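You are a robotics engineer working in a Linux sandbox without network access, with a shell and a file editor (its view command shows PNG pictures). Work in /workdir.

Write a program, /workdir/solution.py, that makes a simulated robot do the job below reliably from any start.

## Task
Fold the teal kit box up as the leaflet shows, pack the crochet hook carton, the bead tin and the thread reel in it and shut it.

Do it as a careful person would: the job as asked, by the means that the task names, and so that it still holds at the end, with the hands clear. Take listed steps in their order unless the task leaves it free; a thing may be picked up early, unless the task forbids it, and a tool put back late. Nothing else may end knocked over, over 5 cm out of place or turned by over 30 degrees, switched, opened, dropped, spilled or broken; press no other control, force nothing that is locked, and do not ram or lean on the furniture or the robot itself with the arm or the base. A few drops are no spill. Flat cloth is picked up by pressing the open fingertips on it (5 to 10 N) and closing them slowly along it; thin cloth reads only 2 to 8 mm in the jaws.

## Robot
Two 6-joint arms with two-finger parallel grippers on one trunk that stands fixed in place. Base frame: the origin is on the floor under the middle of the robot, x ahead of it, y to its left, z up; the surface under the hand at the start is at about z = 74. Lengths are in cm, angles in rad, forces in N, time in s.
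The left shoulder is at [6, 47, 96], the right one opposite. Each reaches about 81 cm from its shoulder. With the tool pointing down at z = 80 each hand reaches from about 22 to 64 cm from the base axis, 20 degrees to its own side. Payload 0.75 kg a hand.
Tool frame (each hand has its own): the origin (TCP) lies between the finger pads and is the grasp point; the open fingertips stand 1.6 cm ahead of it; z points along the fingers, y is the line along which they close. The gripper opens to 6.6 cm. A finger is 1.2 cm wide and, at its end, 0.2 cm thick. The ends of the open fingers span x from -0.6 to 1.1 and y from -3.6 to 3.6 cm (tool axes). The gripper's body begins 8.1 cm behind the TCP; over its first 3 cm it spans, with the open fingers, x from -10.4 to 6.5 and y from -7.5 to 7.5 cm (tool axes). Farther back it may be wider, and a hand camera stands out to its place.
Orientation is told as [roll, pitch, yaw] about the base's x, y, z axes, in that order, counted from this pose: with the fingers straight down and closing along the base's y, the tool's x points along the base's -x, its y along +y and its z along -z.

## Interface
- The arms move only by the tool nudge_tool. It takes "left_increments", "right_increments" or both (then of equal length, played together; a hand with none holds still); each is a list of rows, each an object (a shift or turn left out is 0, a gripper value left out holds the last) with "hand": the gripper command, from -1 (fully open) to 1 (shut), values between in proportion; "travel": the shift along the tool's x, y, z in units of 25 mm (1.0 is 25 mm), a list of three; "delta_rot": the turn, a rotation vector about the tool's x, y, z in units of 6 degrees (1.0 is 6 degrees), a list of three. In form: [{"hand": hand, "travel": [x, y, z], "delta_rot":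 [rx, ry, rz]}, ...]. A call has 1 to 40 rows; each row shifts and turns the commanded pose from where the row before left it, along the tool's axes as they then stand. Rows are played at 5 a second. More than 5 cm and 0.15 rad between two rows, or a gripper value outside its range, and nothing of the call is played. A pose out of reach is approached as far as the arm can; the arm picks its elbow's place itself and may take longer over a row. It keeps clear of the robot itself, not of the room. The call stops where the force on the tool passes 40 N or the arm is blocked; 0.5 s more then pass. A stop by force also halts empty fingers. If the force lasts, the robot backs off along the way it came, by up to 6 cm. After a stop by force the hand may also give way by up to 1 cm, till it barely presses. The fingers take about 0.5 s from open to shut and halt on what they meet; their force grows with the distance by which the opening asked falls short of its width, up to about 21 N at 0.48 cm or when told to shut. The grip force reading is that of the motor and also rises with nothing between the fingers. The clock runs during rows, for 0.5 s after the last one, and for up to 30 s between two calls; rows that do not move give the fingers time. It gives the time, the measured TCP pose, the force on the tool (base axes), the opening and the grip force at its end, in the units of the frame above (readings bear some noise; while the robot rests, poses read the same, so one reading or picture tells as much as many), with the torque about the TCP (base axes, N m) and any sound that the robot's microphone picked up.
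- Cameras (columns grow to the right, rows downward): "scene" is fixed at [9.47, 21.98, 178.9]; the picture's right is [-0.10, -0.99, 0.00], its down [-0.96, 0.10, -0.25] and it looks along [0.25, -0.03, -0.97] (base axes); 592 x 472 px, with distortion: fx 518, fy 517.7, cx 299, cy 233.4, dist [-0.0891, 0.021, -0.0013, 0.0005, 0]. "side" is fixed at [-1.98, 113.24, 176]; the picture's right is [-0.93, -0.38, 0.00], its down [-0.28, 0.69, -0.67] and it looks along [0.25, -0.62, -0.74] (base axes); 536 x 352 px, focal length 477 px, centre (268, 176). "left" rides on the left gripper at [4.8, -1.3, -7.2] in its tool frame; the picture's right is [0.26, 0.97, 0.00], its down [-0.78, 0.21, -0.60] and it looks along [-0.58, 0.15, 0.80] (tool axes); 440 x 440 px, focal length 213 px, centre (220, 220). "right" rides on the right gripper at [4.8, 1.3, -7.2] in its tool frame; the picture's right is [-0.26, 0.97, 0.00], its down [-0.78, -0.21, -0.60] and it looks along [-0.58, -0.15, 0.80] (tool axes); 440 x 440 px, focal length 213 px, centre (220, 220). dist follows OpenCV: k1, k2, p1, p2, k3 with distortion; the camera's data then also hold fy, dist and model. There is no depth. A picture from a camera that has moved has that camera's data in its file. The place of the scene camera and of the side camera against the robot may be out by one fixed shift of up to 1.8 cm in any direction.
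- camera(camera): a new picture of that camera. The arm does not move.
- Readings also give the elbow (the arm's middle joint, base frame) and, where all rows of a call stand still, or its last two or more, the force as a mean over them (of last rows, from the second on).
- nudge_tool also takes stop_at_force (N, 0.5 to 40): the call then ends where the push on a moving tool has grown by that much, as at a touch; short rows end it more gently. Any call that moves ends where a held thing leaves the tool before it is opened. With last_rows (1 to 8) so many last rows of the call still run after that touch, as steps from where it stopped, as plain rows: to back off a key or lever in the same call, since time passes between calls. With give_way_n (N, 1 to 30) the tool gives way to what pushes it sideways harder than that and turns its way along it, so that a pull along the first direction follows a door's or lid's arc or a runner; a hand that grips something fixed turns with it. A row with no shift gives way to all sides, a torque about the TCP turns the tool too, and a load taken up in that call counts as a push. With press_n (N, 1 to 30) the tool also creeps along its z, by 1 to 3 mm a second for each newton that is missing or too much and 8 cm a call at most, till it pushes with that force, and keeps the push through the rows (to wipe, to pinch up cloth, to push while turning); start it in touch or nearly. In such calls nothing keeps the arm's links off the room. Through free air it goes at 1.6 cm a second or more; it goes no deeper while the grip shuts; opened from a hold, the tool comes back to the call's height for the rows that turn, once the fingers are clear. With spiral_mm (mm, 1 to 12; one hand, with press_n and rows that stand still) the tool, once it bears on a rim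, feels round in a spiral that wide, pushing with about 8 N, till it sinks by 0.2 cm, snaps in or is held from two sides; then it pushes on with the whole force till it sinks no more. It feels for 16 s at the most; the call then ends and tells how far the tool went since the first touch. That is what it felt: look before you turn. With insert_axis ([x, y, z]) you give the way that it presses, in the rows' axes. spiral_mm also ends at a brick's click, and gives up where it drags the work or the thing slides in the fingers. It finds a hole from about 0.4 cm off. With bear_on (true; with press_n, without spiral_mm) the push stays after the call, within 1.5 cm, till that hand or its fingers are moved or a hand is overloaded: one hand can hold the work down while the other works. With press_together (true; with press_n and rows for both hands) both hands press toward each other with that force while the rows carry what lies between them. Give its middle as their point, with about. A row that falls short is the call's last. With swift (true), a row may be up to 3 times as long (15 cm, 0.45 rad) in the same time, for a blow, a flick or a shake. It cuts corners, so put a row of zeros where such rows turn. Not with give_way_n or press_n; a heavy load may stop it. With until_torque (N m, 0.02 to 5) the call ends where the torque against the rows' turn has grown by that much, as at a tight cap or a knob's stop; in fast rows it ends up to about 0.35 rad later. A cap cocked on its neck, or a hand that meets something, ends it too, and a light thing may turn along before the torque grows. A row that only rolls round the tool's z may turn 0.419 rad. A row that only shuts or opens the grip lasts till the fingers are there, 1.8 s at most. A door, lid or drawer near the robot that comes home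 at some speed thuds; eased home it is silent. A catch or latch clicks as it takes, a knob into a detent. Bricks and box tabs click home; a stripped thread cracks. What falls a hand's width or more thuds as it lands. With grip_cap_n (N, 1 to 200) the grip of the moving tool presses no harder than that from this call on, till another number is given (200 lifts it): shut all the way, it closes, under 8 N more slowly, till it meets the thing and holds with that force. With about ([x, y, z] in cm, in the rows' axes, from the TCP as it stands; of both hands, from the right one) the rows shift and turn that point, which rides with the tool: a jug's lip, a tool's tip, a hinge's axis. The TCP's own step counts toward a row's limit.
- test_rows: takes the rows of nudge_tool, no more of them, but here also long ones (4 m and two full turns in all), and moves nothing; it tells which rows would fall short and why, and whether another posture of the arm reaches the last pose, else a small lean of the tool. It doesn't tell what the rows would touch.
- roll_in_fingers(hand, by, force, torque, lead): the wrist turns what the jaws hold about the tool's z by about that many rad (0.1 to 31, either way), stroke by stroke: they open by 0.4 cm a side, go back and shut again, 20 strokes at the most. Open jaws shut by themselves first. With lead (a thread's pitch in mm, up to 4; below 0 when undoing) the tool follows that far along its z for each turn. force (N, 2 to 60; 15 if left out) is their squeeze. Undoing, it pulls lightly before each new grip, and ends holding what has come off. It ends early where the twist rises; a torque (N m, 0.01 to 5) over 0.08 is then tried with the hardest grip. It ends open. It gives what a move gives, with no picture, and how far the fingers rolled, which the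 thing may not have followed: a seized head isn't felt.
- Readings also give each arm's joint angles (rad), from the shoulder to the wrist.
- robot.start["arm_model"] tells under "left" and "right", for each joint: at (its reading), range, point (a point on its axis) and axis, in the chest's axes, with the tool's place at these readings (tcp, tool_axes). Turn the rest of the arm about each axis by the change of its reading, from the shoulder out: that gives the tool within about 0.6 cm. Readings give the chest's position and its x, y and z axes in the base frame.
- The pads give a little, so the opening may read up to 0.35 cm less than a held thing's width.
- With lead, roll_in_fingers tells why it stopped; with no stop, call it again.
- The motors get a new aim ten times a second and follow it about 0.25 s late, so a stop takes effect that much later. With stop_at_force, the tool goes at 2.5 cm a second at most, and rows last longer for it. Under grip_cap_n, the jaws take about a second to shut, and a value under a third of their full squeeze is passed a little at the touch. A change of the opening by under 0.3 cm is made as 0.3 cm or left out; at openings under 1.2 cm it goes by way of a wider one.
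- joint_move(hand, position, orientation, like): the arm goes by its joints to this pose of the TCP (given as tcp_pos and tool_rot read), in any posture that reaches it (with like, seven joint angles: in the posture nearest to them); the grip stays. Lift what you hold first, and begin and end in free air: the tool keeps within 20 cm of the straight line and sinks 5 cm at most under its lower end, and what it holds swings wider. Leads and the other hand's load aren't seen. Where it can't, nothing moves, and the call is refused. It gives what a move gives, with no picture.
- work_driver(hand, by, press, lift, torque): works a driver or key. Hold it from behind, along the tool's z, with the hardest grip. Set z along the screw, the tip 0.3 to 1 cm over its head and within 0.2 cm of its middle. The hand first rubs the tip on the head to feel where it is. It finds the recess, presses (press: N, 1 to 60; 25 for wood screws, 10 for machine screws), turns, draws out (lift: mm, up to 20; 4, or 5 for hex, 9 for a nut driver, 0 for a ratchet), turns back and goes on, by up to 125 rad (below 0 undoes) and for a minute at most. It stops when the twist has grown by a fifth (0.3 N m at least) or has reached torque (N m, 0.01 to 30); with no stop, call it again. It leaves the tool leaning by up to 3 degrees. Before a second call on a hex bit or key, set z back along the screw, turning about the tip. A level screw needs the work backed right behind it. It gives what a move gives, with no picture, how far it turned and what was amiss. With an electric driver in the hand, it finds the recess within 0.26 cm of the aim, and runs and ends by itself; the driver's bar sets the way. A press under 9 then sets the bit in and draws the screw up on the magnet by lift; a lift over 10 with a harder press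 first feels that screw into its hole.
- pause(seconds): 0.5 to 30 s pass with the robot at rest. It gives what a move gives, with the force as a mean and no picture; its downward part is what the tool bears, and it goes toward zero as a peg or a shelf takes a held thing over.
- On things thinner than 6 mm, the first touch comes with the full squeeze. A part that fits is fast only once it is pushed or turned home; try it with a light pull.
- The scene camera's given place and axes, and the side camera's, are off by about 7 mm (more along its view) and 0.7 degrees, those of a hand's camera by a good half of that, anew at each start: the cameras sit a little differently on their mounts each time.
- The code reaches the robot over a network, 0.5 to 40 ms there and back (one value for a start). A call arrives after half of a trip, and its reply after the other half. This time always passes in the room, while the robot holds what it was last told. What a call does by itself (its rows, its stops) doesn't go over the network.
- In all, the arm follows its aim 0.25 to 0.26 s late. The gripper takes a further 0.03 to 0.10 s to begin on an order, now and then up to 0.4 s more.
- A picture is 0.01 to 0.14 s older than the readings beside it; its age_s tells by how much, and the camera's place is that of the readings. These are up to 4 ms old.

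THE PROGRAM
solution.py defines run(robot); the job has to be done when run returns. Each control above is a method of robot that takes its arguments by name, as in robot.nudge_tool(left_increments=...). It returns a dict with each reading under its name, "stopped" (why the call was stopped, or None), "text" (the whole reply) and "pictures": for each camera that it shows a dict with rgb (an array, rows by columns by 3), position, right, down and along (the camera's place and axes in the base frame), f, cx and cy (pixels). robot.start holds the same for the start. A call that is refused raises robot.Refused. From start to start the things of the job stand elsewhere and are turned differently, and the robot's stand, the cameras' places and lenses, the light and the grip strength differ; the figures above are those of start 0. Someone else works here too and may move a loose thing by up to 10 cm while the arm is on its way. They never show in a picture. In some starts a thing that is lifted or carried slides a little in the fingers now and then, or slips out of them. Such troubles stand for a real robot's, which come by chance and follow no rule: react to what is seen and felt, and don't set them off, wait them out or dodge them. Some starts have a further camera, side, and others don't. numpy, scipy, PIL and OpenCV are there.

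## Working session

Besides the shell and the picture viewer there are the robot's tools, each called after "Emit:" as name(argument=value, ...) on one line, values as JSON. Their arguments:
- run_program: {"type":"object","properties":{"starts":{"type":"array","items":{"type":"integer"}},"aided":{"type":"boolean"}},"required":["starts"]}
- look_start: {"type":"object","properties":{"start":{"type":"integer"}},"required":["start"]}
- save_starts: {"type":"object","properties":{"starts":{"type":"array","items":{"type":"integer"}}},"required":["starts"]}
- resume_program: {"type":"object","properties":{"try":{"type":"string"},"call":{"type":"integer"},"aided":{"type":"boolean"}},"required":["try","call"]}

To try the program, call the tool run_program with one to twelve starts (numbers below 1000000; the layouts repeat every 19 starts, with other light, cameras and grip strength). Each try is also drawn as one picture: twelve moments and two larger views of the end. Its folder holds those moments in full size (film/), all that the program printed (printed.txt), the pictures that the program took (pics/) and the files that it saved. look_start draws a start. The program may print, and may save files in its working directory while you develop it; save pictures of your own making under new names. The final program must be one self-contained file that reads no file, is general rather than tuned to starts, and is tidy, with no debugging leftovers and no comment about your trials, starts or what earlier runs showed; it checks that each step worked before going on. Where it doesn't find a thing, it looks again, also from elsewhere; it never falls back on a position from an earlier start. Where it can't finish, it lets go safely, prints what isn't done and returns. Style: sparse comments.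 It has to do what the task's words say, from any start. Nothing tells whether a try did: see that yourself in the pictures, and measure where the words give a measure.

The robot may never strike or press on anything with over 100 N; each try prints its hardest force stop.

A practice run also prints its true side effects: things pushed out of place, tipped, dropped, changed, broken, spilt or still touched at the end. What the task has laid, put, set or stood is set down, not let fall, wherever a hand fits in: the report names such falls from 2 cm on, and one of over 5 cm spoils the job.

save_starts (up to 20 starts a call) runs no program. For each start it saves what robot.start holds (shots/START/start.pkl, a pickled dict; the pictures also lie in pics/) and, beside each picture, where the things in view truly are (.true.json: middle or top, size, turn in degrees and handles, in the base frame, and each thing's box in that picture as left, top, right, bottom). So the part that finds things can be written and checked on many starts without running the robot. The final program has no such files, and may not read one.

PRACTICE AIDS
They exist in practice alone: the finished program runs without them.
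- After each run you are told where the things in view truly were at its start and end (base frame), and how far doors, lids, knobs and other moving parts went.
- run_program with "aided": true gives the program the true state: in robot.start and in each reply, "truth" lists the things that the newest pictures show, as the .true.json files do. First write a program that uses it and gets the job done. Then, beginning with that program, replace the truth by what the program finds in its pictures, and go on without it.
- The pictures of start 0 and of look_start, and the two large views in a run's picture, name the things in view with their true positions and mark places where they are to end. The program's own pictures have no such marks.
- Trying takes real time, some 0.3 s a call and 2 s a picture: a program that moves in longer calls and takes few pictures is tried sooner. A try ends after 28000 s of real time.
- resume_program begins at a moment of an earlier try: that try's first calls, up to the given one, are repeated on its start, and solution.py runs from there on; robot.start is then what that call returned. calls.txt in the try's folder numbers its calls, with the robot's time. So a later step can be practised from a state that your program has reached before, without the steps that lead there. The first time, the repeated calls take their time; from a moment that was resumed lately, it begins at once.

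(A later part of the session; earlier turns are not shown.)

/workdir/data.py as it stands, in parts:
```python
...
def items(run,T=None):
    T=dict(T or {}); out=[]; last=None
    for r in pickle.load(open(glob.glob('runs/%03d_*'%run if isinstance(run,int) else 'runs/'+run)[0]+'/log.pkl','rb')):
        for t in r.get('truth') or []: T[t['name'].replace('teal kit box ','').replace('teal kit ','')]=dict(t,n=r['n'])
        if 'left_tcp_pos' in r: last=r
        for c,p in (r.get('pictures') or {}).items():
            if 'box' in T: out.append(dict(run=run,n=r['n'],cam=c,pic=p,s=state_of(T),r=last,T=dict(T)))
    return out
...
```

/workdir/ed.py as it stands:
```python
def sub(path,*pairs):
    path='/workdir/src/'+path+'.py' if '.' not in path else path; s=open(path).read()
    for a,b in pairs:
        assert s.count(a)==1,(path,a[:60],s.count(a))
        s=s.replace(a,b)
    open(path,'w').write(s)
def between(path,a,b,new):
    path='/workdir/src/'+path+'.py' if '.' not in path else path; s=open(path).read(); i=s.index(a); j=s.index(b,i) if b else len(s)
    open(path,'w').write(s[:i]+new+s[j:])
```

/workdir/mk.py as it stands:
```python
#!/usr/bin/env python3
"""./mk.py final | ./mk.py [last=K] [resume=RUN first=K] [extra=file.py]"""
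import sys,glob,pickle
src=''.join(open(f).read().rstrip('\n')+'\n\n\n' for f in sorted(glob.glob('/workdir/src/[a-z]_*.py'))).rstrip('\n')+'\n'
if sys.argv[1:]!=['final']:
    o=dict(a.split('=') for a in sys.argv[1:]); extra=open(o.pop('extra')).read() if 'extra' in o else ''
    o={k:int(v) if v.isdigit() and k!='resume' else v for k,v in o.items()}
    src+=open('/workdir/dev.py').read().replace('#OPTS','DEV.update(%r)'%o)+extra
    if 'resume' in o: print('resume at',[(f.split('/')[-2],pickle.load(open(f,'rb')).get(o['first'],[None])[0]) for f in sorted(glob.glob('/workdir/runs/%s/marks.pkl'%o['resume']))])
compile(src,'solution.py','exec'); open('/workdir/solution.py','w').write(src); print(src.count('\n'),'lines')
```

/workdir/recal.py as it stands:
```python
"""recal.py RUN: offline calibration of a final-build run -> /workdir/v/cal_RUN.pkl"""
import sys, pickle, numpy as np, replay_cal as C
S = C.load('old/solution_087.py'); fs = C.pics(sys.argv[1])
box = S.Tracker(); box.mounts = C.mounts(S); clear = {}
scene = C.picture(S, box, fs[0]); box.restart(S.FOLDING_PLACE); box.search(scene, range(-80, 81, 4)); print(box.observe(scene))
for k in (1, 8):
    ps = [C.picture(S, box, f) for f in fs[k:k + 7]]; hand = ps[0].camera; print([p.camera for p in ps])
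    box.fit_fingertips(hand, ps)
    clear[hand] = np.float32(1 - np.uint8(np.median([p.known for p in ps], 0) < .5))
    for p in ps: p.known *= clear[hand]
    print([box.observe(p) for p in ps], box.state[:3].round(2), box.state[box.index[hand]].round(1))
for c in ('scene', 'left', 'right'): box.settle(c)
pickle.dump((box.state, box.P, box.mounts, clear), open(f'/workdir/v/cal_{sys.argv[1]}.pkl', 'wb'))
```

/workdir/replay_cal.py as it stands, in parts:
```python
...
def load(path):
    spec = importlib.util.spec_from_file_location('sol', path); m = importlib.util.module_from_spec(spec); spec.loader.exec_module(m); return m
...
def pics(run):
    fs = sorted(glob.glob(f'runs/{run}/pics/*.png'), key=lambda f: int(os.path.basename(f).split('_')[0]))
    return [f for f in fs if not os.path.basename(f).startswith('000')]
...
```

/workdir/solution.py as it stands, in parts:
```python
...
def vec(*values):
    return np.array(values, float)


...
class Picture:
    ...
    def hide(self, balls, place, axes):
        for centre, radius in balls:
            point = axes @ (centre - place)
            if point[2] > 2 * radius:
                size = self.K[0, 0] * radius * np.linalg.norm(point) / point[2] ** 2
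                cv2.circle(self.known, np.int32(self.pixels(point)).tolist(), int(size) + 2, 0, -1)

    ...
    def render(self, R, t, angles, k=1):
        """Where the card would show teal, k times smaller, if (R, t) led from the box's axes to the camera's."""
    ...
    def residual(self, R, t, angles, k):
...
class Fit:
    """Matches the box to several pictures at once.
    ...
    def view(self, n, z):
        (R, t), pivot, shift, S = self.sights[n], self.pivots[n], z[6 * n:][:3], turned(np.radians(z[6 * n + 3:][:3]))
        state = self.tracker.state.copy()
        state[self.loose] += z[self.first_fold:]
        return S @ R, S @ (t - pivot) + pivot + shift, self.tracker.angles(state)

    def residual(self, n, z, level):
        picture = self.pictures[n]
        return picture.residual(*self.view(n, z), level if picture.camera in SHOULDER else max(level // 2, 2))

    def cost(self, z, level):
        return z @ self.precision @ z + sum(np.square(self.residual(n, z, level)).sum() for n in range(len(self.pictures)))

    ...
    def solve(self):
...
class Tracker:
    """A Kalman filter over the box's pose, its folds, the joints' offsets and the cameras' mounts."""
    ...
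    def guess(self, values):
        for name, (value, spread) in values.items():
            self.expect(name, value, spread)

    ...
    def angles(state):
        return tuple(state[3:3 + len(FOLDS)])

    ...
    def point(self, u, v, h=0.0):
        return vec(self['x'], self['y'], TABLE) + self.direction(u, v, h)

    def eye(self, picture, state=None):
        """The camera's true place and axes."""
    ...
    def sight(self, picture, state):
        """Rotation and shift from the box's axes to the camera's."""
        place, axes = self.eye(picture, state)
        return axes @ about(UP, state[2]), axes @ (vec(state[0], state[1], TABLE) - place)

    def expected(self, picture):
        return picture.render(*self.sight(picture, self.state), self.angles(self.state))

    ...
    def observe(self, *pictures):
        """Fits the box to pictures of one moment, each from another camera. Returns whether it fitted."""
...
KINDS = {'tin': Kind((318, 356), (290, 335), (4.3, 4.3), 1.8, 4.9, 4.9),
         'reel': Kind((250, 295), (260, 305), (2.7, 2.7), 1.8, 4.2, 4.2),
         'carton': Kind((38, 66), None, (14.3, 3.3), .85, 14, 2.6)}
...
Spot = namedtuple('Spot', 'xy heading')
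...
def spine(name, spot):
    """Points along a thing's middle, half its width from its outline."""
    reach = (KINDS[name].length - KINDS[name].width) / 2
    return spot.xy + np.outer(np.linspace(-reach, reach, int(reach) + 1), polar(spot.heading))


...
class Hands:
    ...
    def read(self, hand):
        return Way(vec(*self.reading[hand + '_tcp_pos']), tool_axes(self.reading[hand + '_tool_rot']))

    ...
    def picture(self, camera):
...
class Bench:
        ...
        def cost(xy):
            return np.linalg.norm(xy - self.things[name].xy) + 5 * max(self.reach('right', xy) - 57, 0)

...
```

View /tmp/m.png

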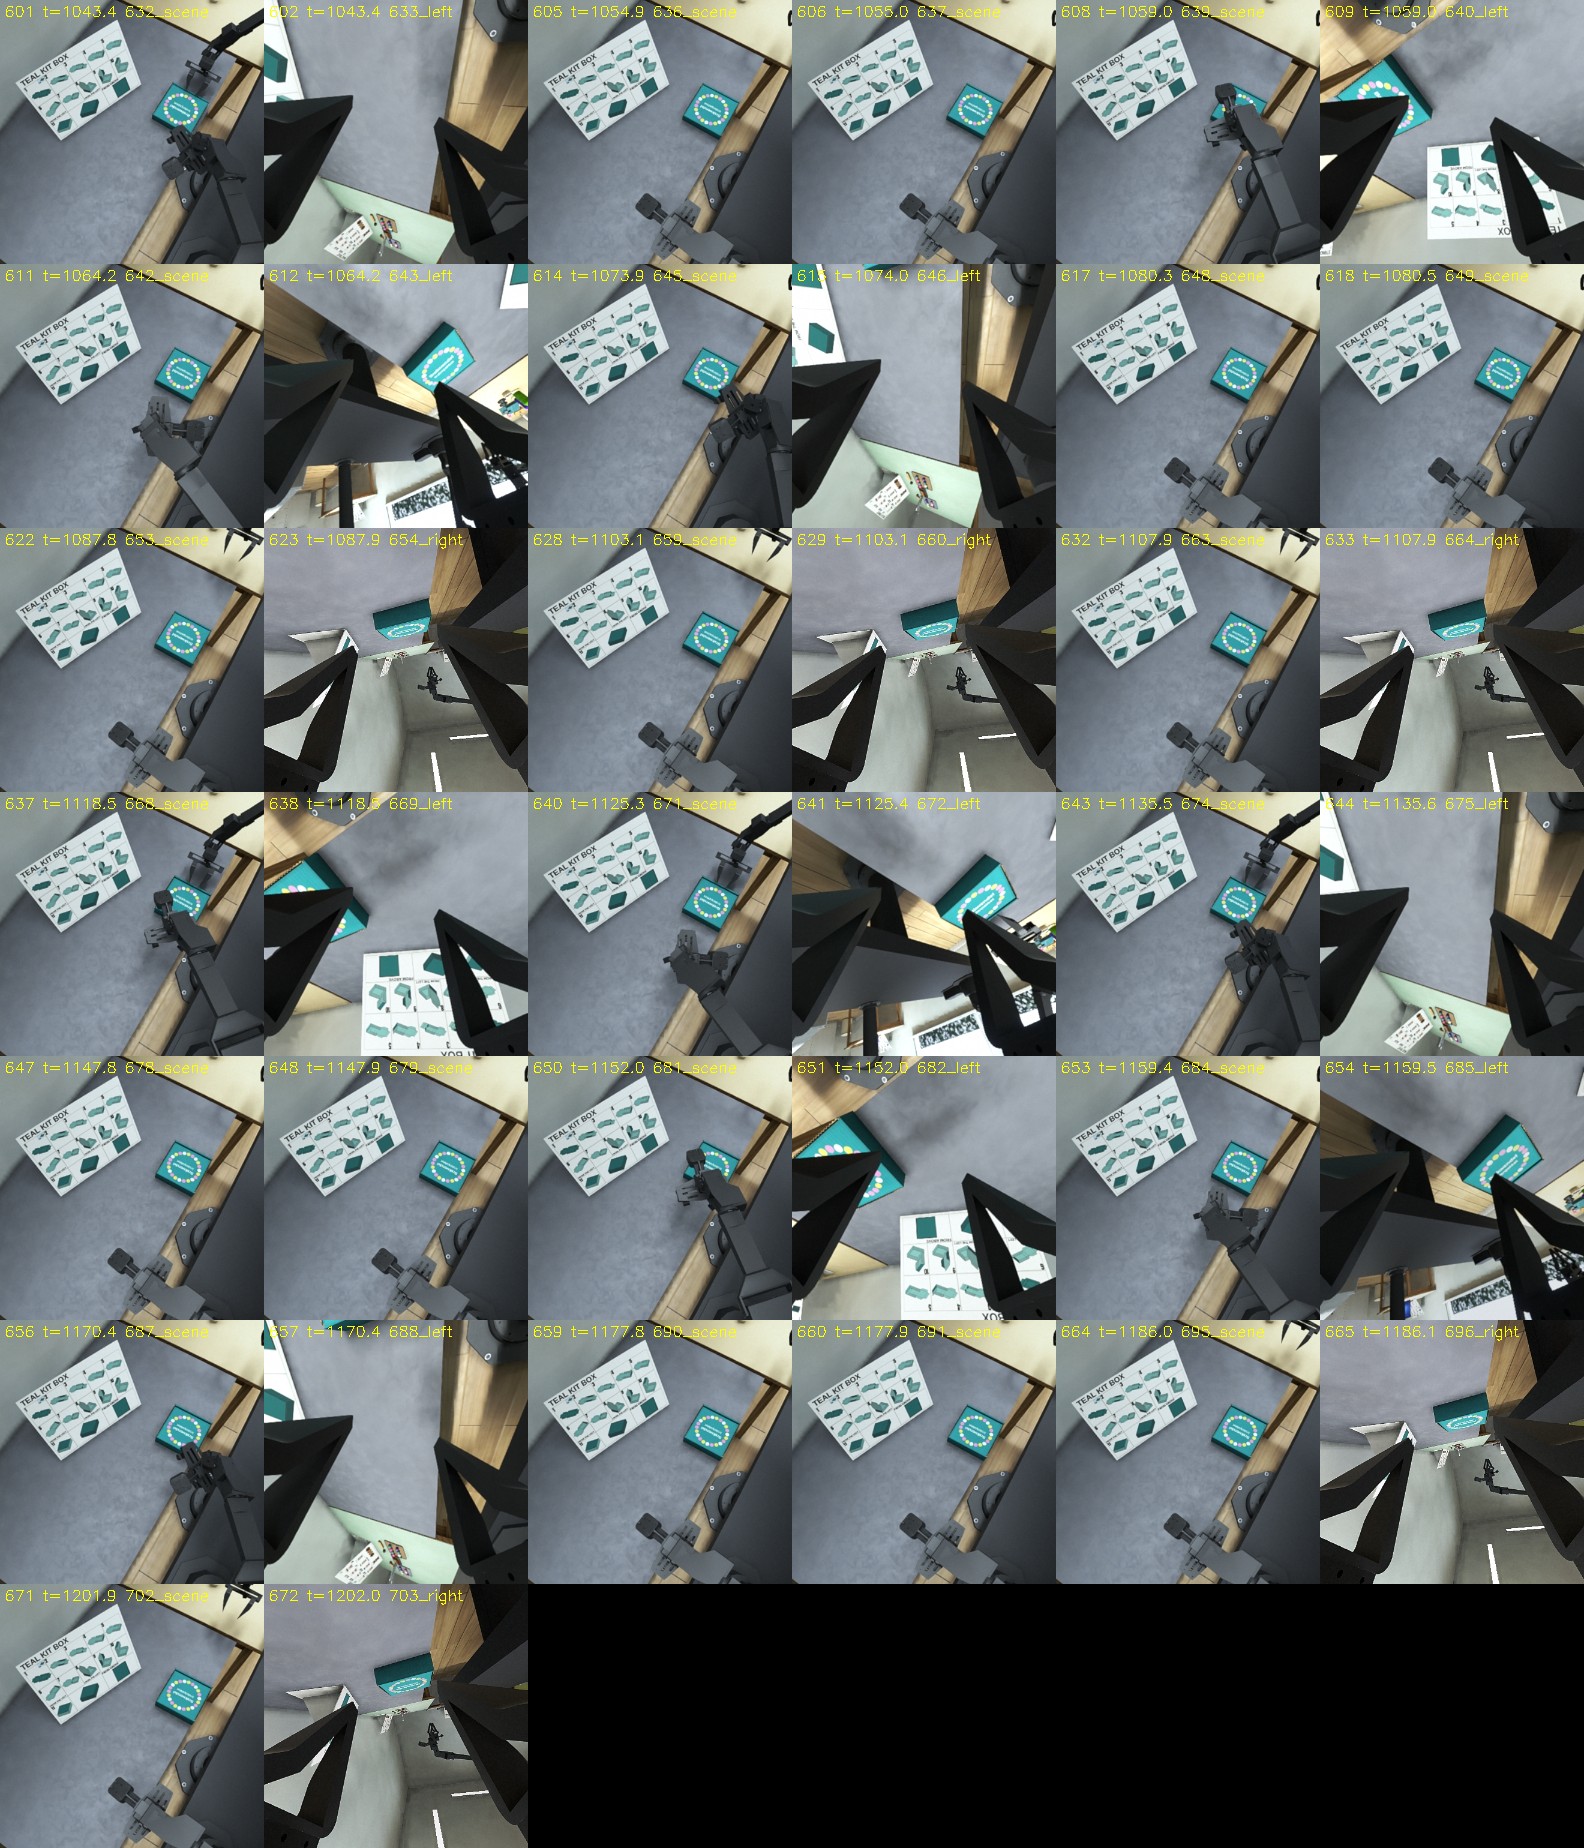

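```bash
cd /workdir && python3 recal.py 097_start159 && cat > t_lid.py <<'E'
"""t_lid.py RUN x y yaw [sol]: replays check_lid on the (scene, right) pairs of the shut box."""
import sys, pickle, os, copy, numpy as np, cv2, replay_cal as C
run = sys.argv[1]; S = C.load(sys.argv[5] if len(sys.argv) > 5 else 'solution.py')
B = S.Tracker(); B.state, B.P, B.mounts, clear = pickle.load(open(f'v/cal_{run}.pkl', 'rb'))
x, y, yaw = map(float, sys.argv[2:5])
walls = [e + p for e in ('near', 'far') for p in (' side', ' front ear', ' back ear', ' wing')]
B.guess({'front': (90, 1), 'top': (93, 1), 'inner': (87, 1), **{n: (90, 1) for n in walls}, 'x': (x, 1.1), 'y': (y, 1.1), 'yaw': (yaw, 2.5)})
things = {'carton': S.Spot(B.point(0, 3.5)[:2], yaw), 'tin': S.Spot(B.point(-3.8, -2)[:2], 0), 'reel': S.Spot(B.point(3.8, -2.2)[:2], 0)}
G = [{'back': (88, 2), 'lid': (90, 6), 'flap': (86, 4)}, {'back': (88, 3), 'lid': (62, 8), 'flap': (77, 8)},
     {'back': (16, 7), 'lid': (7, 7), 'flap': (78, 7)}, {'back': (45, 12), 'lid': (36, 12), 'flap': (77, 8)}]
fs = C.pics(run); pairs = [(a, b) for a, b in zip(fs, fs[1:]) if 'scene' in a and 'right' in b][-8:]
misfit = S.Fit.misfit; last = {}; tiles = []
def noisy(self): last['m'] = misfit(self); last['fit'] = self; return last['m']
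S.Fit.misfit = noisy
for pair in pairs:
    ps = [C.picture(S, B, f) for f in pair]; ps[1].known *= clear['right']
    for p in ps: p.hide([(S.vec(*xy, 75), S.KINDS[n].width / 2 + .5) for n, s in things.items() for xy in S.spine(n, s)], *B.eye(p))
    print(os.path.basename(pair[0]))
    for k, g in enumerate(G):
        t = copy.deepcopy(B); t.guess(g); last.clear(); ok = t.observe(*ps)
        if ok or k == 0: print('   ', k, ok, last['m'].round(2) if last else None, len(last['fit'].pictures) if last else 0, 'cost %.0f' % t.cost, t.state[:3].round(1), [round(t[n]) for n in ('back', 'lid', 'flap')])
        if k == 0 and last and pair in pairs[-2:]:
            f = last['fit']
            for n, p in enumerate(f.pictures):
                m = p.render(*f.view(n, f.z)); im = p.rgb[..., ::-1].copy(); tt = np.uint8(np.dstack([p.teal * 255 * p.known + 60 * (1 - p.known)] * 3))
                cy, cx = np.int32(np.argwhere(m > .5).mean(0)); cy, cx = max(cy, 80), max(cx, 80)
                ims = [cv2.resize(i[cy - 80:cy + 80, cx - 80:cx + 80], (400, 400)) for i in (im, tt, m)]
                for i in ims[:2]: cv2.drawContours(i, cv2.findContours(np.uint8(ims[2] > .5), cv2.RETR_LIST, cv2.CHAIN_APPROX_NONE)[0], -1, (0, 0, 255), 1)
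                tiles.append(np.vstack(ims[:2]))
cv2.imwrite('/tmp/m.png', np.hstack(tiles))
E
python3 t_lid.py 097_start159 38.3 -1.5 1
```

```text
True
['left', 'left', 'left', 'left', 'left', 'left', 'left']
[True, True, True, True, True, True, True] [44.57 18.81  3.57] [-0.4  0.4 -0.4  1.8  1.5 -1.3 -0.1 -0.  -0.2 -0.2 -0.2 -0. ]
['right', 'right', 'right', 'right', 'right', 'right', 'right']
[True, True, True, True, True, True, True] [44.64 18.65  3.77] [ 0.9  0.7 -0.3 -2.4 -0.2  0.2  0.1  0.1 -0.2  0.1  0.1 -0.2]
608_scene.png
    0 True [4.000e-02 1.000e-02 1.404e+01] 1 cost 203 [39.3 -2.  -0.3] [84, 72, 86]
    1 True [0.04 0.01 4.24] 2 cost 367 [39.3 -1.9 -0.6] [85, 71, 75]
617_scene.png
    0 True [0.03 0.   1.79] 2 cost 182 [39.3 -2.   0.1] [88, 90, 86]
    1 True [ 0.03  0.   11.34] 2 cost 192 [39.3 -1.9 -0. ] [91, 85, 77]
    3 True [ 0.04  0.   31.82] 1 cost 42 [39.  -2.2  0.6] [-6, -6, 76]
621_scene.png
    0 True [0.03 0.   2.1 ] 2 cost 182 [39.3 -2.   0.1] [88, 91, 86]
    1 True [ 0.03  0.   10.97] 2 cost 193 [39.3 -1.9  0.1] [90, 85, 77]
    3 True [ 0.04  0.   31.75] 1 cost 42 [39.  -2.2  0.6] [-7, -5, 76]
653_scene.png
    0 True [0.01 0.   1.62] 2 cost 176 [38.3 -2.2  0.9] [88, 91, 86]
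    1 True [ 0.03  0.   10.33] 2 cost 186 [38.3 -2.1  0.8] [91, 85, 77]
    3 True [3.00e-02 0.00e+00 3.08e+01] 1 cost 37 [38.2 -2.3  1. ] [-6, -5, 76]
659_scene.png
    0 True [0.01 0.   1.42] 2 cost 176 [38.3 -2.2  0.7] [88, 91, 86]
    1 True [ 0.03  0.   10.79] 2 cost 186 [38.3 -2.1  0.8] [91, 85, 77]
    3 True [3.000e-02 0.000e+00 3.057e+01] 1 cost 36 [38.2 -2.2  1.1] [-5, -5, 76]
663_scene.png
    0 True [0.01 0.   1.3 ] 2 cost 175 [38.3 -2.2  0.7] [88, 91, 86]
    1 True [ 0.03  0.   10.79] 2 cost 186 [38.3 -2.   0.9] [91, 85, 77]
    3 True [3.000e-02 0.000e+00 3.047e+01] 1 cost 36 [38.2 -2.2  1.1] [-5, -5, 76]
695_scene.png
    0 True [0.02 0.   0.27] 1 cost 169 [37.9 -1.8  1.5] [88, 90, 86]
    1 True [ 0.04  0.   10.49] 2 cost 185 [37.8 -1.7  1.3] [90, 85, 76]
    3 True [ 0.05  0.   30.89] 1 cost 35 [37.7 -2.   1.2] [-6, -5, 76]
702_scene.png
    0 True [0.03 0.   0.94] 2 cost 177 [37.8 -1.8  1.3] [88, 90, 86]
    1 True [ 0.04  0.   10.28] 2 cost 188 [37.8 -1.7  1.2] [90, 85, 76]
    3 True [ 0.05  0.   31.02] 1 cost 38 [37.7 -2.   1.2] [-6, -5, 76]
```

```bash
cd /workdir && python3 - <<'E'
from ed import sub
sub('c_track',("""        pictures = [picture for picture in pictures if (self.expected(picture) * picture.known).sum() > 1500]
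        if not pictures:
            return False
        fit = Fit(self, pictures)
        information = fit.solve()
        if (fit.misfit() > (.2, .15, 35 + 10 * len(pictures))).any():
""","""        useful = [picture for picture in pictures if (self.expected(picture) * picture.known).sum() > 1500]
        if not useful:
            return False
        fit = Fit(self, useful)
        information = fit.solve()
        if (fit.misfit() > (.2, .15, 35 + 10 * len(useful))).any():
"""),
("""        self.state, self.cost = state, fit.cost(fit.z, 2)
""","""        # the pictures left out count too, so that the costs of different guesses compare
        rest = [picture.residual(*self.sight(picture, state), self.angles(state), 2) for picture in pictures if picture not in useful]
        self.state, self.cost = state, fit.cost(fit.z, 2) + sum(part @ part for part in rest)
"""))
E
./mk.py final
cat > t_lid2.py <<'E'
import sys, pickle, os, copy, subprocess, numpy as np, replay_cal as C
from multiprocessing import Pool
END = {152: (40.4, -2.2, 1), 153: (38.4, -.6, 0), 154: (40.3, -.4, 0), 155: (38.9, -.6, 0), 156: (39.2, -.3, 0), 157: (39.5, -.2, 2), 158: (38, -1, -1), 159: (38, -1.7, 1), 160: (38.9, -1.4, 0), 161: (39.6, -.7, 0)}
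G = [{'back': (88, 2), 'lid': (90, 6), 'flap': (86, 4)}, {'back': (88, 3), 'lid': (62, 8), 'flap': (77, 8)},
     {'back': (16, 7), 'lid': (7, 7), 'flap': (78, 7)}, {'back': (45, 12), 'lid': (36, 12), 'flap': (77, 8)}]
def one(k):
    run = f'097_start{k}'; out = [str(k)]
    if not os.path.exists(f'v/cal_{run}.pkl'): subprocess.run(['python3', 'recal.py', run], capture_output=True)
    fs = C.pics(run); pairs = [(a, b) for a, b in zip(fs, fs[1:]) if 'scene' in a and 'right' in b][-(9 if k == 159 else 4):]
    for sol in ('old/solution_097.py', 'solution.py'):
        S = C.load(sol); B = S.Tracker(); B.state, B.P, B.mounts, clear = pickle.load(open(f'v/cal_{run}.pkl', 'rb')); x, y, yaw = END[k]
        walls = [e + p for e in ('near', 'far') for p in (' side', ' front ear', ' back ear', ' wing')]
        B.guess({'front': (90, 1), 'top': (93, 1), 'inner': (87, 1), **{n: (90, 1) for n in walls}, 'x': (x, 1.3), 'y': (y, 1.3), 'yaw': (yaw, 2.5)})
        things = {'carton': S.Spot(B.point(0, 3.5)[:2], yaw), 'tin': S.Spot(B.point(-3.8, -2)[:2], 0), 'reel': S.Spot(B.point(3.8, -2.2)[:2], 0)}
        line = []
        for pair in pairs:
            ps = [C.picture(S, B, f) for f in pair]; ps[1].known *= clear['right']; fits = []
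            for p in ps: p.hide([(S.vec(*xy, 75), S.KINDS[n].width / 2 + .5) for n, s in things.items() for xy in S.spine(n, s)], *B.eye(p))
            for i, g in enumerate(G):
                t = copy.deepcopy(B); t.guess(g)
                if t.observe(*ps): fits.append((t.cost, i, round(t['back']), round(t['lid'])))
            line.append('%d:%d/%d' % min(fits)[1:] if fits else 'none')
        out.append(' '.join(line))
    return ' | '.join(out)
if __name__ == '__main__':
    with Pool(4) as p: print('\n'.join(p.map(one, END)))
E
OMP_NUM_THREADS=1 python3 t_lid2.py
```

```text
1906 lines
152 | 2:14/8 0:85/73 0:88/93 0:88/91 | 2:14/8 1:85/73 0:88/93 0:88/91
153 | 2:13/7 0:85/72 0:88/89 0:88/89 | 2:13/7 1:85/71 0:88/89 0:88/89
154 | 2:12/8 1:86/72 0:88/91 0:88/92 | 2:12/8 1:86/72 0:88/91 0:88/92
155 | 2:12/9 1:85/71 0:88/91 0:88/91 | 2:12/9 1:85/71 0:88/91 0:88/91
156 | 2:14/7 1:86/71 0:88/91 0:88/91 | 2:14/7 1:86/71 0:88/91 0:88/91
157 | 2:13/7 0:85/73 0:88/91 0:88/91 | 2:13/7 1:84/73 0:88/91 0:88/91
158 | 2:13/6 1:86/71 0:89/90 0:88/90 | 2:13/6 1:86/71 0:89/90 0:88/90
159 | 3:9/12 0:85/72 3:-6/-6 3:-6/-6 3:-6/-5 3:-6/-5 3:-6/-5 3:-5/-6 3:-6/-6 | 2:13/5 1:85/70 0:88/90 0:88/91 0:88/91 0:88/91 0:88/91 0:88/90 0:88/90
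160 | 2:13/7 1:89/68 0:88/91 0:88/92 | 2:13/7 1:89/68 0:88/91 0:88/92
161 | 2:12/9 1:87/72 0:88/92 0:88/91 | 2:12/9 1:87/72 0:88/92 0:88/91
```

```bash
cd /workdir && ls && wc -l solution.py && cp solution.py old/solution_098.py && rm -rf old/src_098 && cp -r src old/src_098 && python3 -c "import ast;ast.parse(open('solution.py').read());print('ok')" && ls runs | tail -15
```

```text
__pycache__
core.py
data.py
dev.py
dry.py
ed.py
fl.py
fv.sh
jumps.py
mk.py
mk.sh
mock.py
montage.py
old
pics
pm.py
prim.py
pv.py
recal.py
rect.py
reg.py
replay_cal.py
rl.py
runs
shots
sm.py
solution.py
src
start0
t_a.py
t_b.py
t_c.py
t_cal1.py
t_cal2.py
t_cl.py
t_cw.py
t_d.py
t_d2.py
t_e.py
t_ed.py
t_f.py
t_fit1.py
t_fp.py
t_fpv.py
t_g.py
t_glare.py
t_h.py
t_lid.py
t_lid2.py
t_sw.py
t_tin.py
t_tip.py
t_top.py
t_x.py
t_y.py
te.py
ti.py
top.py
tr.py
v
vis.py
x_body.py
x_drop.py
x_fall.py
x_jam.py
x_push.py
x_s.py
x_stuck_lib.py
x_tuck.py
xlib.py
1906 solution.py
ok
092_start146
093_start146
094_start146
095_start146
096_start146
097_start152
097_start153
097_start154
097_start155
097_start156
097_start157
097_start158
097_start159
097_start160
097_start161
```

Emit:
run_program(starts=[162,163,164,165,166,167,168,169,170,171,172,173], aided=false)

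```text
start 162: the program ran to its end; ended at 1112 s after 665 calls; force stops 0; side effects: none; picture: runs/098_start162/film.png
truly, at the start (base frame, cm): teal kit box middle [47.3, 21.6, 74.1], turned 9.0 degrees; crochet hook carton middle [46.5, -18.3, 74.8], turned -16.0 degrees; teal kit box inside top [47.3, 21.7, 74.2], turned 9.0 degrees; bead tin middle [31.2, -8.3, 74.9], turned -99.0 degrees; thread reel middle [49.9, -4.6, 74.9], turned -127.0 degrees; teal kit box left front ear middle [37.9, 8.8, 74.1], turned to -0.0 degrees (shut 90.0, open 0.0); teal kit box left side middle [36.1, 19.8, 74.1], turned to -0.0 degrees (shut 90.0, open 0.0); teal kit box front wall middle [49.1, 10.6, 74.1], turned to -0.0 degrees (shut 90.0, open 0.0); teal kit box wall top middle [49.5, 7.7, 74.1], turned to -0.0 degrees (shut 90.0, open 0.0); teal kit box inner wall middle [50.0, 4.8, 74.1], turned to -0.0 degrees (shut 90.0, open 0.0); teal kit box left back ear middle [34.4, 30.8, 74.1], turned to 0.0 degrees (shut 90.0, open 0.0); teal kit box back wall middle [45.5, 32.6, 74.1], turned to -0.0 degrees (shut 90.0, open 0.0); teal kit box right front ear middle [60.2, 12.4, 74.1], turned to -0.0 degrees (shut 90.0, open 0.0); teal kit box right side middle [58.5, 23.4, 74.1], turned to -0.0 degrees (shut 90.0, open 0.0); teal kit box left lid wing middle [33.5, 42.0, 74.1], turned to 0.0 degrees (shut 90.0, open 0.0); teal kit box right back ear middle [56.7, 34.3, 74.1], turned to 0.0 degrees (shut 90.0, open 0.0)
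truly, at the end (base frame, cm): teal kit box middle [39.3, -8.9, 74.1], turned -7.0 degrees; crochet hook carton middle [38.8, -9.6, 75.0], turned -12.0 degrees; teal kit box inside top [39.3, -8.8, 74.2], turned -7.0 degrees; bead tin middle [35.3, -13.9, 75.1], turned -153.0 degrees; thread reel middle [42.3, -15.0, 75.1], turned -108.0 degrees; teal kit box wall top middle [38.3, -17.1, 79.5], turned to 94.6 degrees (shut 90.0, open 0.0); teal kit box lid flap middle [38.4, -16.5, 78.6], turned to 91.2 degrees (shut 90.0, open 0.0); teal kit box left front ear middle [32.7, -16.5, 76.8], turned to 89.6 degrees (shut 90.0, open 0.0); teal kit box front wall middle [38.3, -17.4, 76.8], turned to 89.5 degrees (shut 90.0, open 0.0); small bead cup middle [44.0, -68.5, 75.3], turned -90.0 degrees; teal kit box inner wall middle [38.4, -16.9, 76.8], turned to 84.6 degrees (shut 90.0, open 0.0); teal kit box right front ear middle [44.0, -17.8, 76.8], turned to 89.6 degrees (shut 90.0, open 0.0); teal kit box lid middle [39.3, -8.3, 80.2], turned to 87.5 degrees (shut 90.0, open 0.0); teal kit box left lid wing middle [31.1, -8.0, 78.1], turned to 91.2 degrees (shut 90.0, open 0.0); cone seat middle [40.0, -78.0, 75.1], turned -90.0 degrees; lime thread cone middle [49.0, -77.0, 79.9], turned -90.0 degrees
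truly, parts that move: teal kit box left front ear turns from 90 (shut) to 0 (open) degrees: -0 at the start, -27.7 to 161.1 on the way, 89.6 at the end; teal kit box left side turns from 90 (shut) to 0 (open) degrees: -0 at the start, -0 to 150.3 on the way, 89.7 at the end; teal kit box front wall turns from 90 (shut) to 0 (open) degrees: -0 at the start, -0.2 to 90.6 on the way, 89.5 at the end; teal kit box wall top turns from 90 (shut) to 0 (open) degrees: -0 at the start, -0.1 to 96.3 on the way, 94.6 at the end; teal kit box inner wall turns from 90 (shut) to 0 (open) degrees: -0 at the start, -0.2 to 136.2 on the way, 84.6 at the end; teal kit box left back ear turns from 90 (shut) to 0 (open) degrees: 0 at the start, -27.7 to 117 on the way, 89.5 at the end; teal kit box back wall turns from 90 (shut) to 0 (open) degrees: -0 at the start, -9.6 to 91.2 on the way, 87.6 at the end; teal kit box right front ear turns from 90 (shut) to 0 (open) degrees: -0 at the start, -38 to 158.1 on the way, 89.6 at the end

start 163: the program ran to its end; ended at 978 s after 567 calls; force stops 3, the hardest at 40 N; side effects: none; picture: runs/098_start163/film.png
truly, at the start (base frame, cm): teal kit box middle [47.6, 15.3, 74.1], turned 19.0 degrees; crochet hook carton middle [45.4, -16.0, 74.8], turned -11.0 degrees; teal kit box inside top [47.5, 15.4, 74.2], turned 19.0 degrees; bead tin middle [24.9, -7.3, 74.9], turned -88.0 degrees; thread reel middle [39.7, -7.4, 74.9], turned -57.0 degrees; teal kit box left side middle [36.9, 11.6, 74.1], turned to -0.0 degrees (shut 90.0, open 0.0); teal kit box left back ear middle [33.3, 22.1, 74.1], turned to 0.0 degrees (shut 90.0, open 0.0); teal kit box left front ear middle [40.6, 1.1, 74.1], turned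 to -0.0 degrees (shut 90.0, open 0.0); teal kit box back wall middle [43.9, 25.9, 74.1], turned to -0.0 degrees (shut 90.0, open 0.0); teal kit box inner wall middle [53.2, -0.7, 74.1], turned to -0.0 degrees (shut 90.0, open 0.0); teal kit box left lid wing middle [30.4, 33.0, 74.1], turned to 0.0 degrees (shut 90.0, open 0.0); teal kit box front wall middle [51.2, 4.8, 74.1], turned to -0.0 degrees (shut 90.0, open 0.0); teal kit box wall top middle [52.2, 2.0, 74.1], turned to -0.0 degrees (shut 90.0, open 0.0); teal kit box lid middle [40.4, 36.1, 74.1], turned to 0.0 degrees (shut 90.0, open 0.0); teal kit box right side middle [58.3, 19.0, 74.1], turned to -0.0 degrees (shut 90.0, open 0.0); teal kit box right back ear middle [54.6, 29.5, 74.1], turned to 0.0 degrees (shut 90.0, open 0.0)
truly, at the end (base frame, cm): teal kit box middle [40.0, -1.9, 74.1], turned 1.0 degrees; crochet hook carton middle [39.7, 1.2, 75.0], turned 1.0 degrees; teal kit box inside top [40.0, -1.8, 74.2], turned 1.0 degrees; bead tin middle [36.3, -4.3, 75.1], turned -87.0 degrees; thread reel middle [44.2, -4.4, 75.1], turned -99.0 degrees; small bead cup middle [44.0, -68.5, 75.3], turned -90.0 degrees; teal kit box wall top middle [40.1, -10.2, 79.5], turned to 94.8 degrees (shut 90.0, open 0.0); teal kit box left front ear middle [34.4, -10.2, 76.8], turned to 89.6 degrees (shut 90.0, open 0.0); cone seat middle [40.0, -78.0, 75.1], turned -90.0 degrees; lime thread cone middle [49.0, -77.0, 79.9], turned -90.0 degrees; teal kit box front wall middle [40.1, -10.4, 76.8], turned to 89.5 degrees (shut 90.0, open 0.0); teal kit box inner wall middle [40.0, -9.9, 76.8], turned to 84.4 degrees (shut 90.0, open 0.0); teal kit box lid flap middle [40.0, -9.5, 76.8], turned to 86.3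 degrees (shut 90.0, open 0.0); teal kit box left back ear middle [34.1, 6.3, 76.8], turned to 89.5 degrees (shut 90.0, open 0.0); teal kit box right front ear middle [45.7, -10.1, 76.8], turned to 89.6 degrees (shut 90.0, open 0.0); teal kit box back wall middle [39.9, 6.6, 76.8], turned to 87.9 degrees (shut 90.0, open 0.0)
truly, parts that move: teal kit box left side turns from 90 (shut) to 0 (open) degrees: -0 at the start, -0 to 154.2 on the way, 89.7 at the end; teal kit box left back ear turns from 90 (shut) to 0 (open) degrees: 0 at the start, -48.6 to 91.7 on the way, 89.5 at the end; teal kit box left front ear turns from 90 (shut) to 0 (open) degrees: -0 at the start, -48.7 to 158.4 on the way, 89.6 at the end; teal kit box back wall turns from 90 (shut) to 0 (open) degrees: -0 at the start, -18.8 to 90.5 on the way, 87.9 at the end; teal kit box inner wall turns from 90 (shut) to 0 (open) degrees: -0 at the start, -0.2 to 140.5 on the way, 84.4 at the end; teal kit box left lid wing turns from 90 (shut) to 0 (open) degrees: 0 at the start, 0 to 161.9 on the way, 94.5 at the end; teal kit box front wall turns from 90 (shut) to 0 (open) degrees: -0 at the start, -0.2 to 90.6 on the way, 89.5 at the end; teal kit box wall top turns from 90 (shut) to 0 (open) degrees: -0 at the start, -0.3 to 96.2 on the way, 94.8 at the end

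start 164: the program ran to its end; ended at 1112 s after 679 calls; force stops 5, the hardest at 40 N; side effects: none; picture: runs/098_start164/film.png
truly, at the start (base frame, cm): teal kit box middle [40.7, 21.8, 74.1], turned -29.0 degrees; crochet hook carton middle [37.8, -15.2, 74.8], turned 5.0 degrees; teal kit box inside top [40.8, 21.9, 74.2], turned -29.0 degrees; bead tin middle [33.2, -7.0, 74.9], turned -76.0 degrees; thread reel middle [40.3, -6.9, 74.9], turned -70.0 degrees; teal kit box back wall middle [46.2, 31.5, 74.1], turned to -0.0 degrees (shut 90.0, open 0.0); teal kit box left back ear middle [36.4, 37.0, 74.1], turned to 0.0 degrees (shut 90.0, open 0.0); teal kit box left side middle [30.9, 27.3, 74.1], turned to -0.0 degrees (shut 90.0, open 0.0); teal kit box right back ear middle [56.0, 25.9, 74.1], turned to 0.0 degrees (shut 90.0, open 0.0); teal kit box right side middle [50.6, 16.2, 74.1], turned to -0.0 degrees (shut 90.0, open 0.0); teal kit box lid middle [51.5, 40.9, 74.1], turned to 0.0 degrees (shut 90.0, open 0.0); teal kit box front wall middle [35.2, 12.0, 74.1], turned to -0.0 degrees (shut 90.0, open 0.0); teal kit box left lid wing middle [42.7, 46.3, 74.1], turned to 0.0 degrees (shut 90.0, open 0.0); teal kit box right lid wing middle [60.8, 36.1, 74.1], turned to 0.0 degrees (shut 90.0, open 0.0); teal kit box wall top middle [33.8, 9.5, 74.1], turned to -0.0 degrees (shut 90.0, open 0.0); teal kit box left front ear middle [25.4, 17.6, 74.1], turned to -0.0 degrees (shut 90.0, open 0.0)
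truly, at the end (base frame, cm): teal kit box middle [39.7, -1.4, 74.1], turned 1.0 degrees; crochet hook carton middle [39.5, 2.0, 75.0], turned 2.0 degrees; teal kit box inside top [39.7, -1.3, 74.2], turned 1.0 degrees; bead tin middle [36.4, -3.6, 75.1], turned -97.0 degrees; thread reel middle [43.6, -3.7, 75.1], turned -48.0 degrees; teal kit box wall top middle [39.8, -9.7, 79.5], turned to 95.2 degrees (shut 90.0, open 0.0); teal kit box left front ear middle [34.1, -9.7, 76.8], turned to 89.6 degrees (shut 90.0, open 0.0); teal kit box front wall middle [39.8, -9.9, 76.8], turned to 89.5 degrees (shut 90.0, open 0.0); teal kit box inner wall middle [39.8, -9.4, 76.8], turned to 84.0 degrees (shut 90.0, open 0.0); teal kit box lid flap middle [39.8, -9.0, 76.6], turned to 85.6 degrees (shut 90.0, open 0.0); cone seat middle [45.0, -78.0, 75.1], turned -90.0 degrees; teal kit box right front ear middle [45.5, -9.6, 76.8], turned to 89.6 degrees (shut 90.0, open 0.0); teal kit box left back ear middle [33.8, 6.7, 76.8], turned to 89.5 degrees (shut 90.0, open 0.0); teal kit box back wall middle [39.6, 7.2, 76.8], turned to 87.9 degrees (shut 90.0, open 0.0); lime thread cone middle [54.0, -77.0, 79.9], turned -90.0 degrees
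truly, parts that move: teal kit box back wall turns from 90 (shut) to 0 (open) degrees: -0 at the start, -11.3 to 90.5 on the way, 87.9 at the end; teal kit box left back ear turns from 90 (shut) to 0 (open) degrees: 0 at the start, -25.1 to 90.3 on the way, 89.5 at the end; teal kit box left side turns from 90 (shut) to 0 (open) degrees: -0 at the start, -0 to 148.3 on the way, 89.8 at the end; teal kit box right back ear turns from 90 (shut) to 0 (open) degrees: 0 at the start, -49.7 to 90.1 on the way, 89.5 at the end; teal kit box right side turns from 90 (shut) to 0 (open) degrees: -0 at the start, -0 to 155.2 on the way, 89.8 at the end; teal kit box lid turns from 90 (shut) to 0 (open) degrees: 0 at the start, -1.6 to 94.3 on the way, 94.3 at the end; teal kit box front wall turns from 90 (shut) to 0 (open) degrees: -0 at the start, -0.2 to 90.6 on the way, 89.5 at the end; teal kit box left lid wing turns from 90 (shut) to 0 (open) degrees: 0 at the start, 0 to 158.3 on the way, 92.7 at the end

start 165: the program ran to its end; ended at 1153 s after 685 calls; force stops 7, the hardest at 44 N; side effects: none; picture: runs/098_start165/film.png
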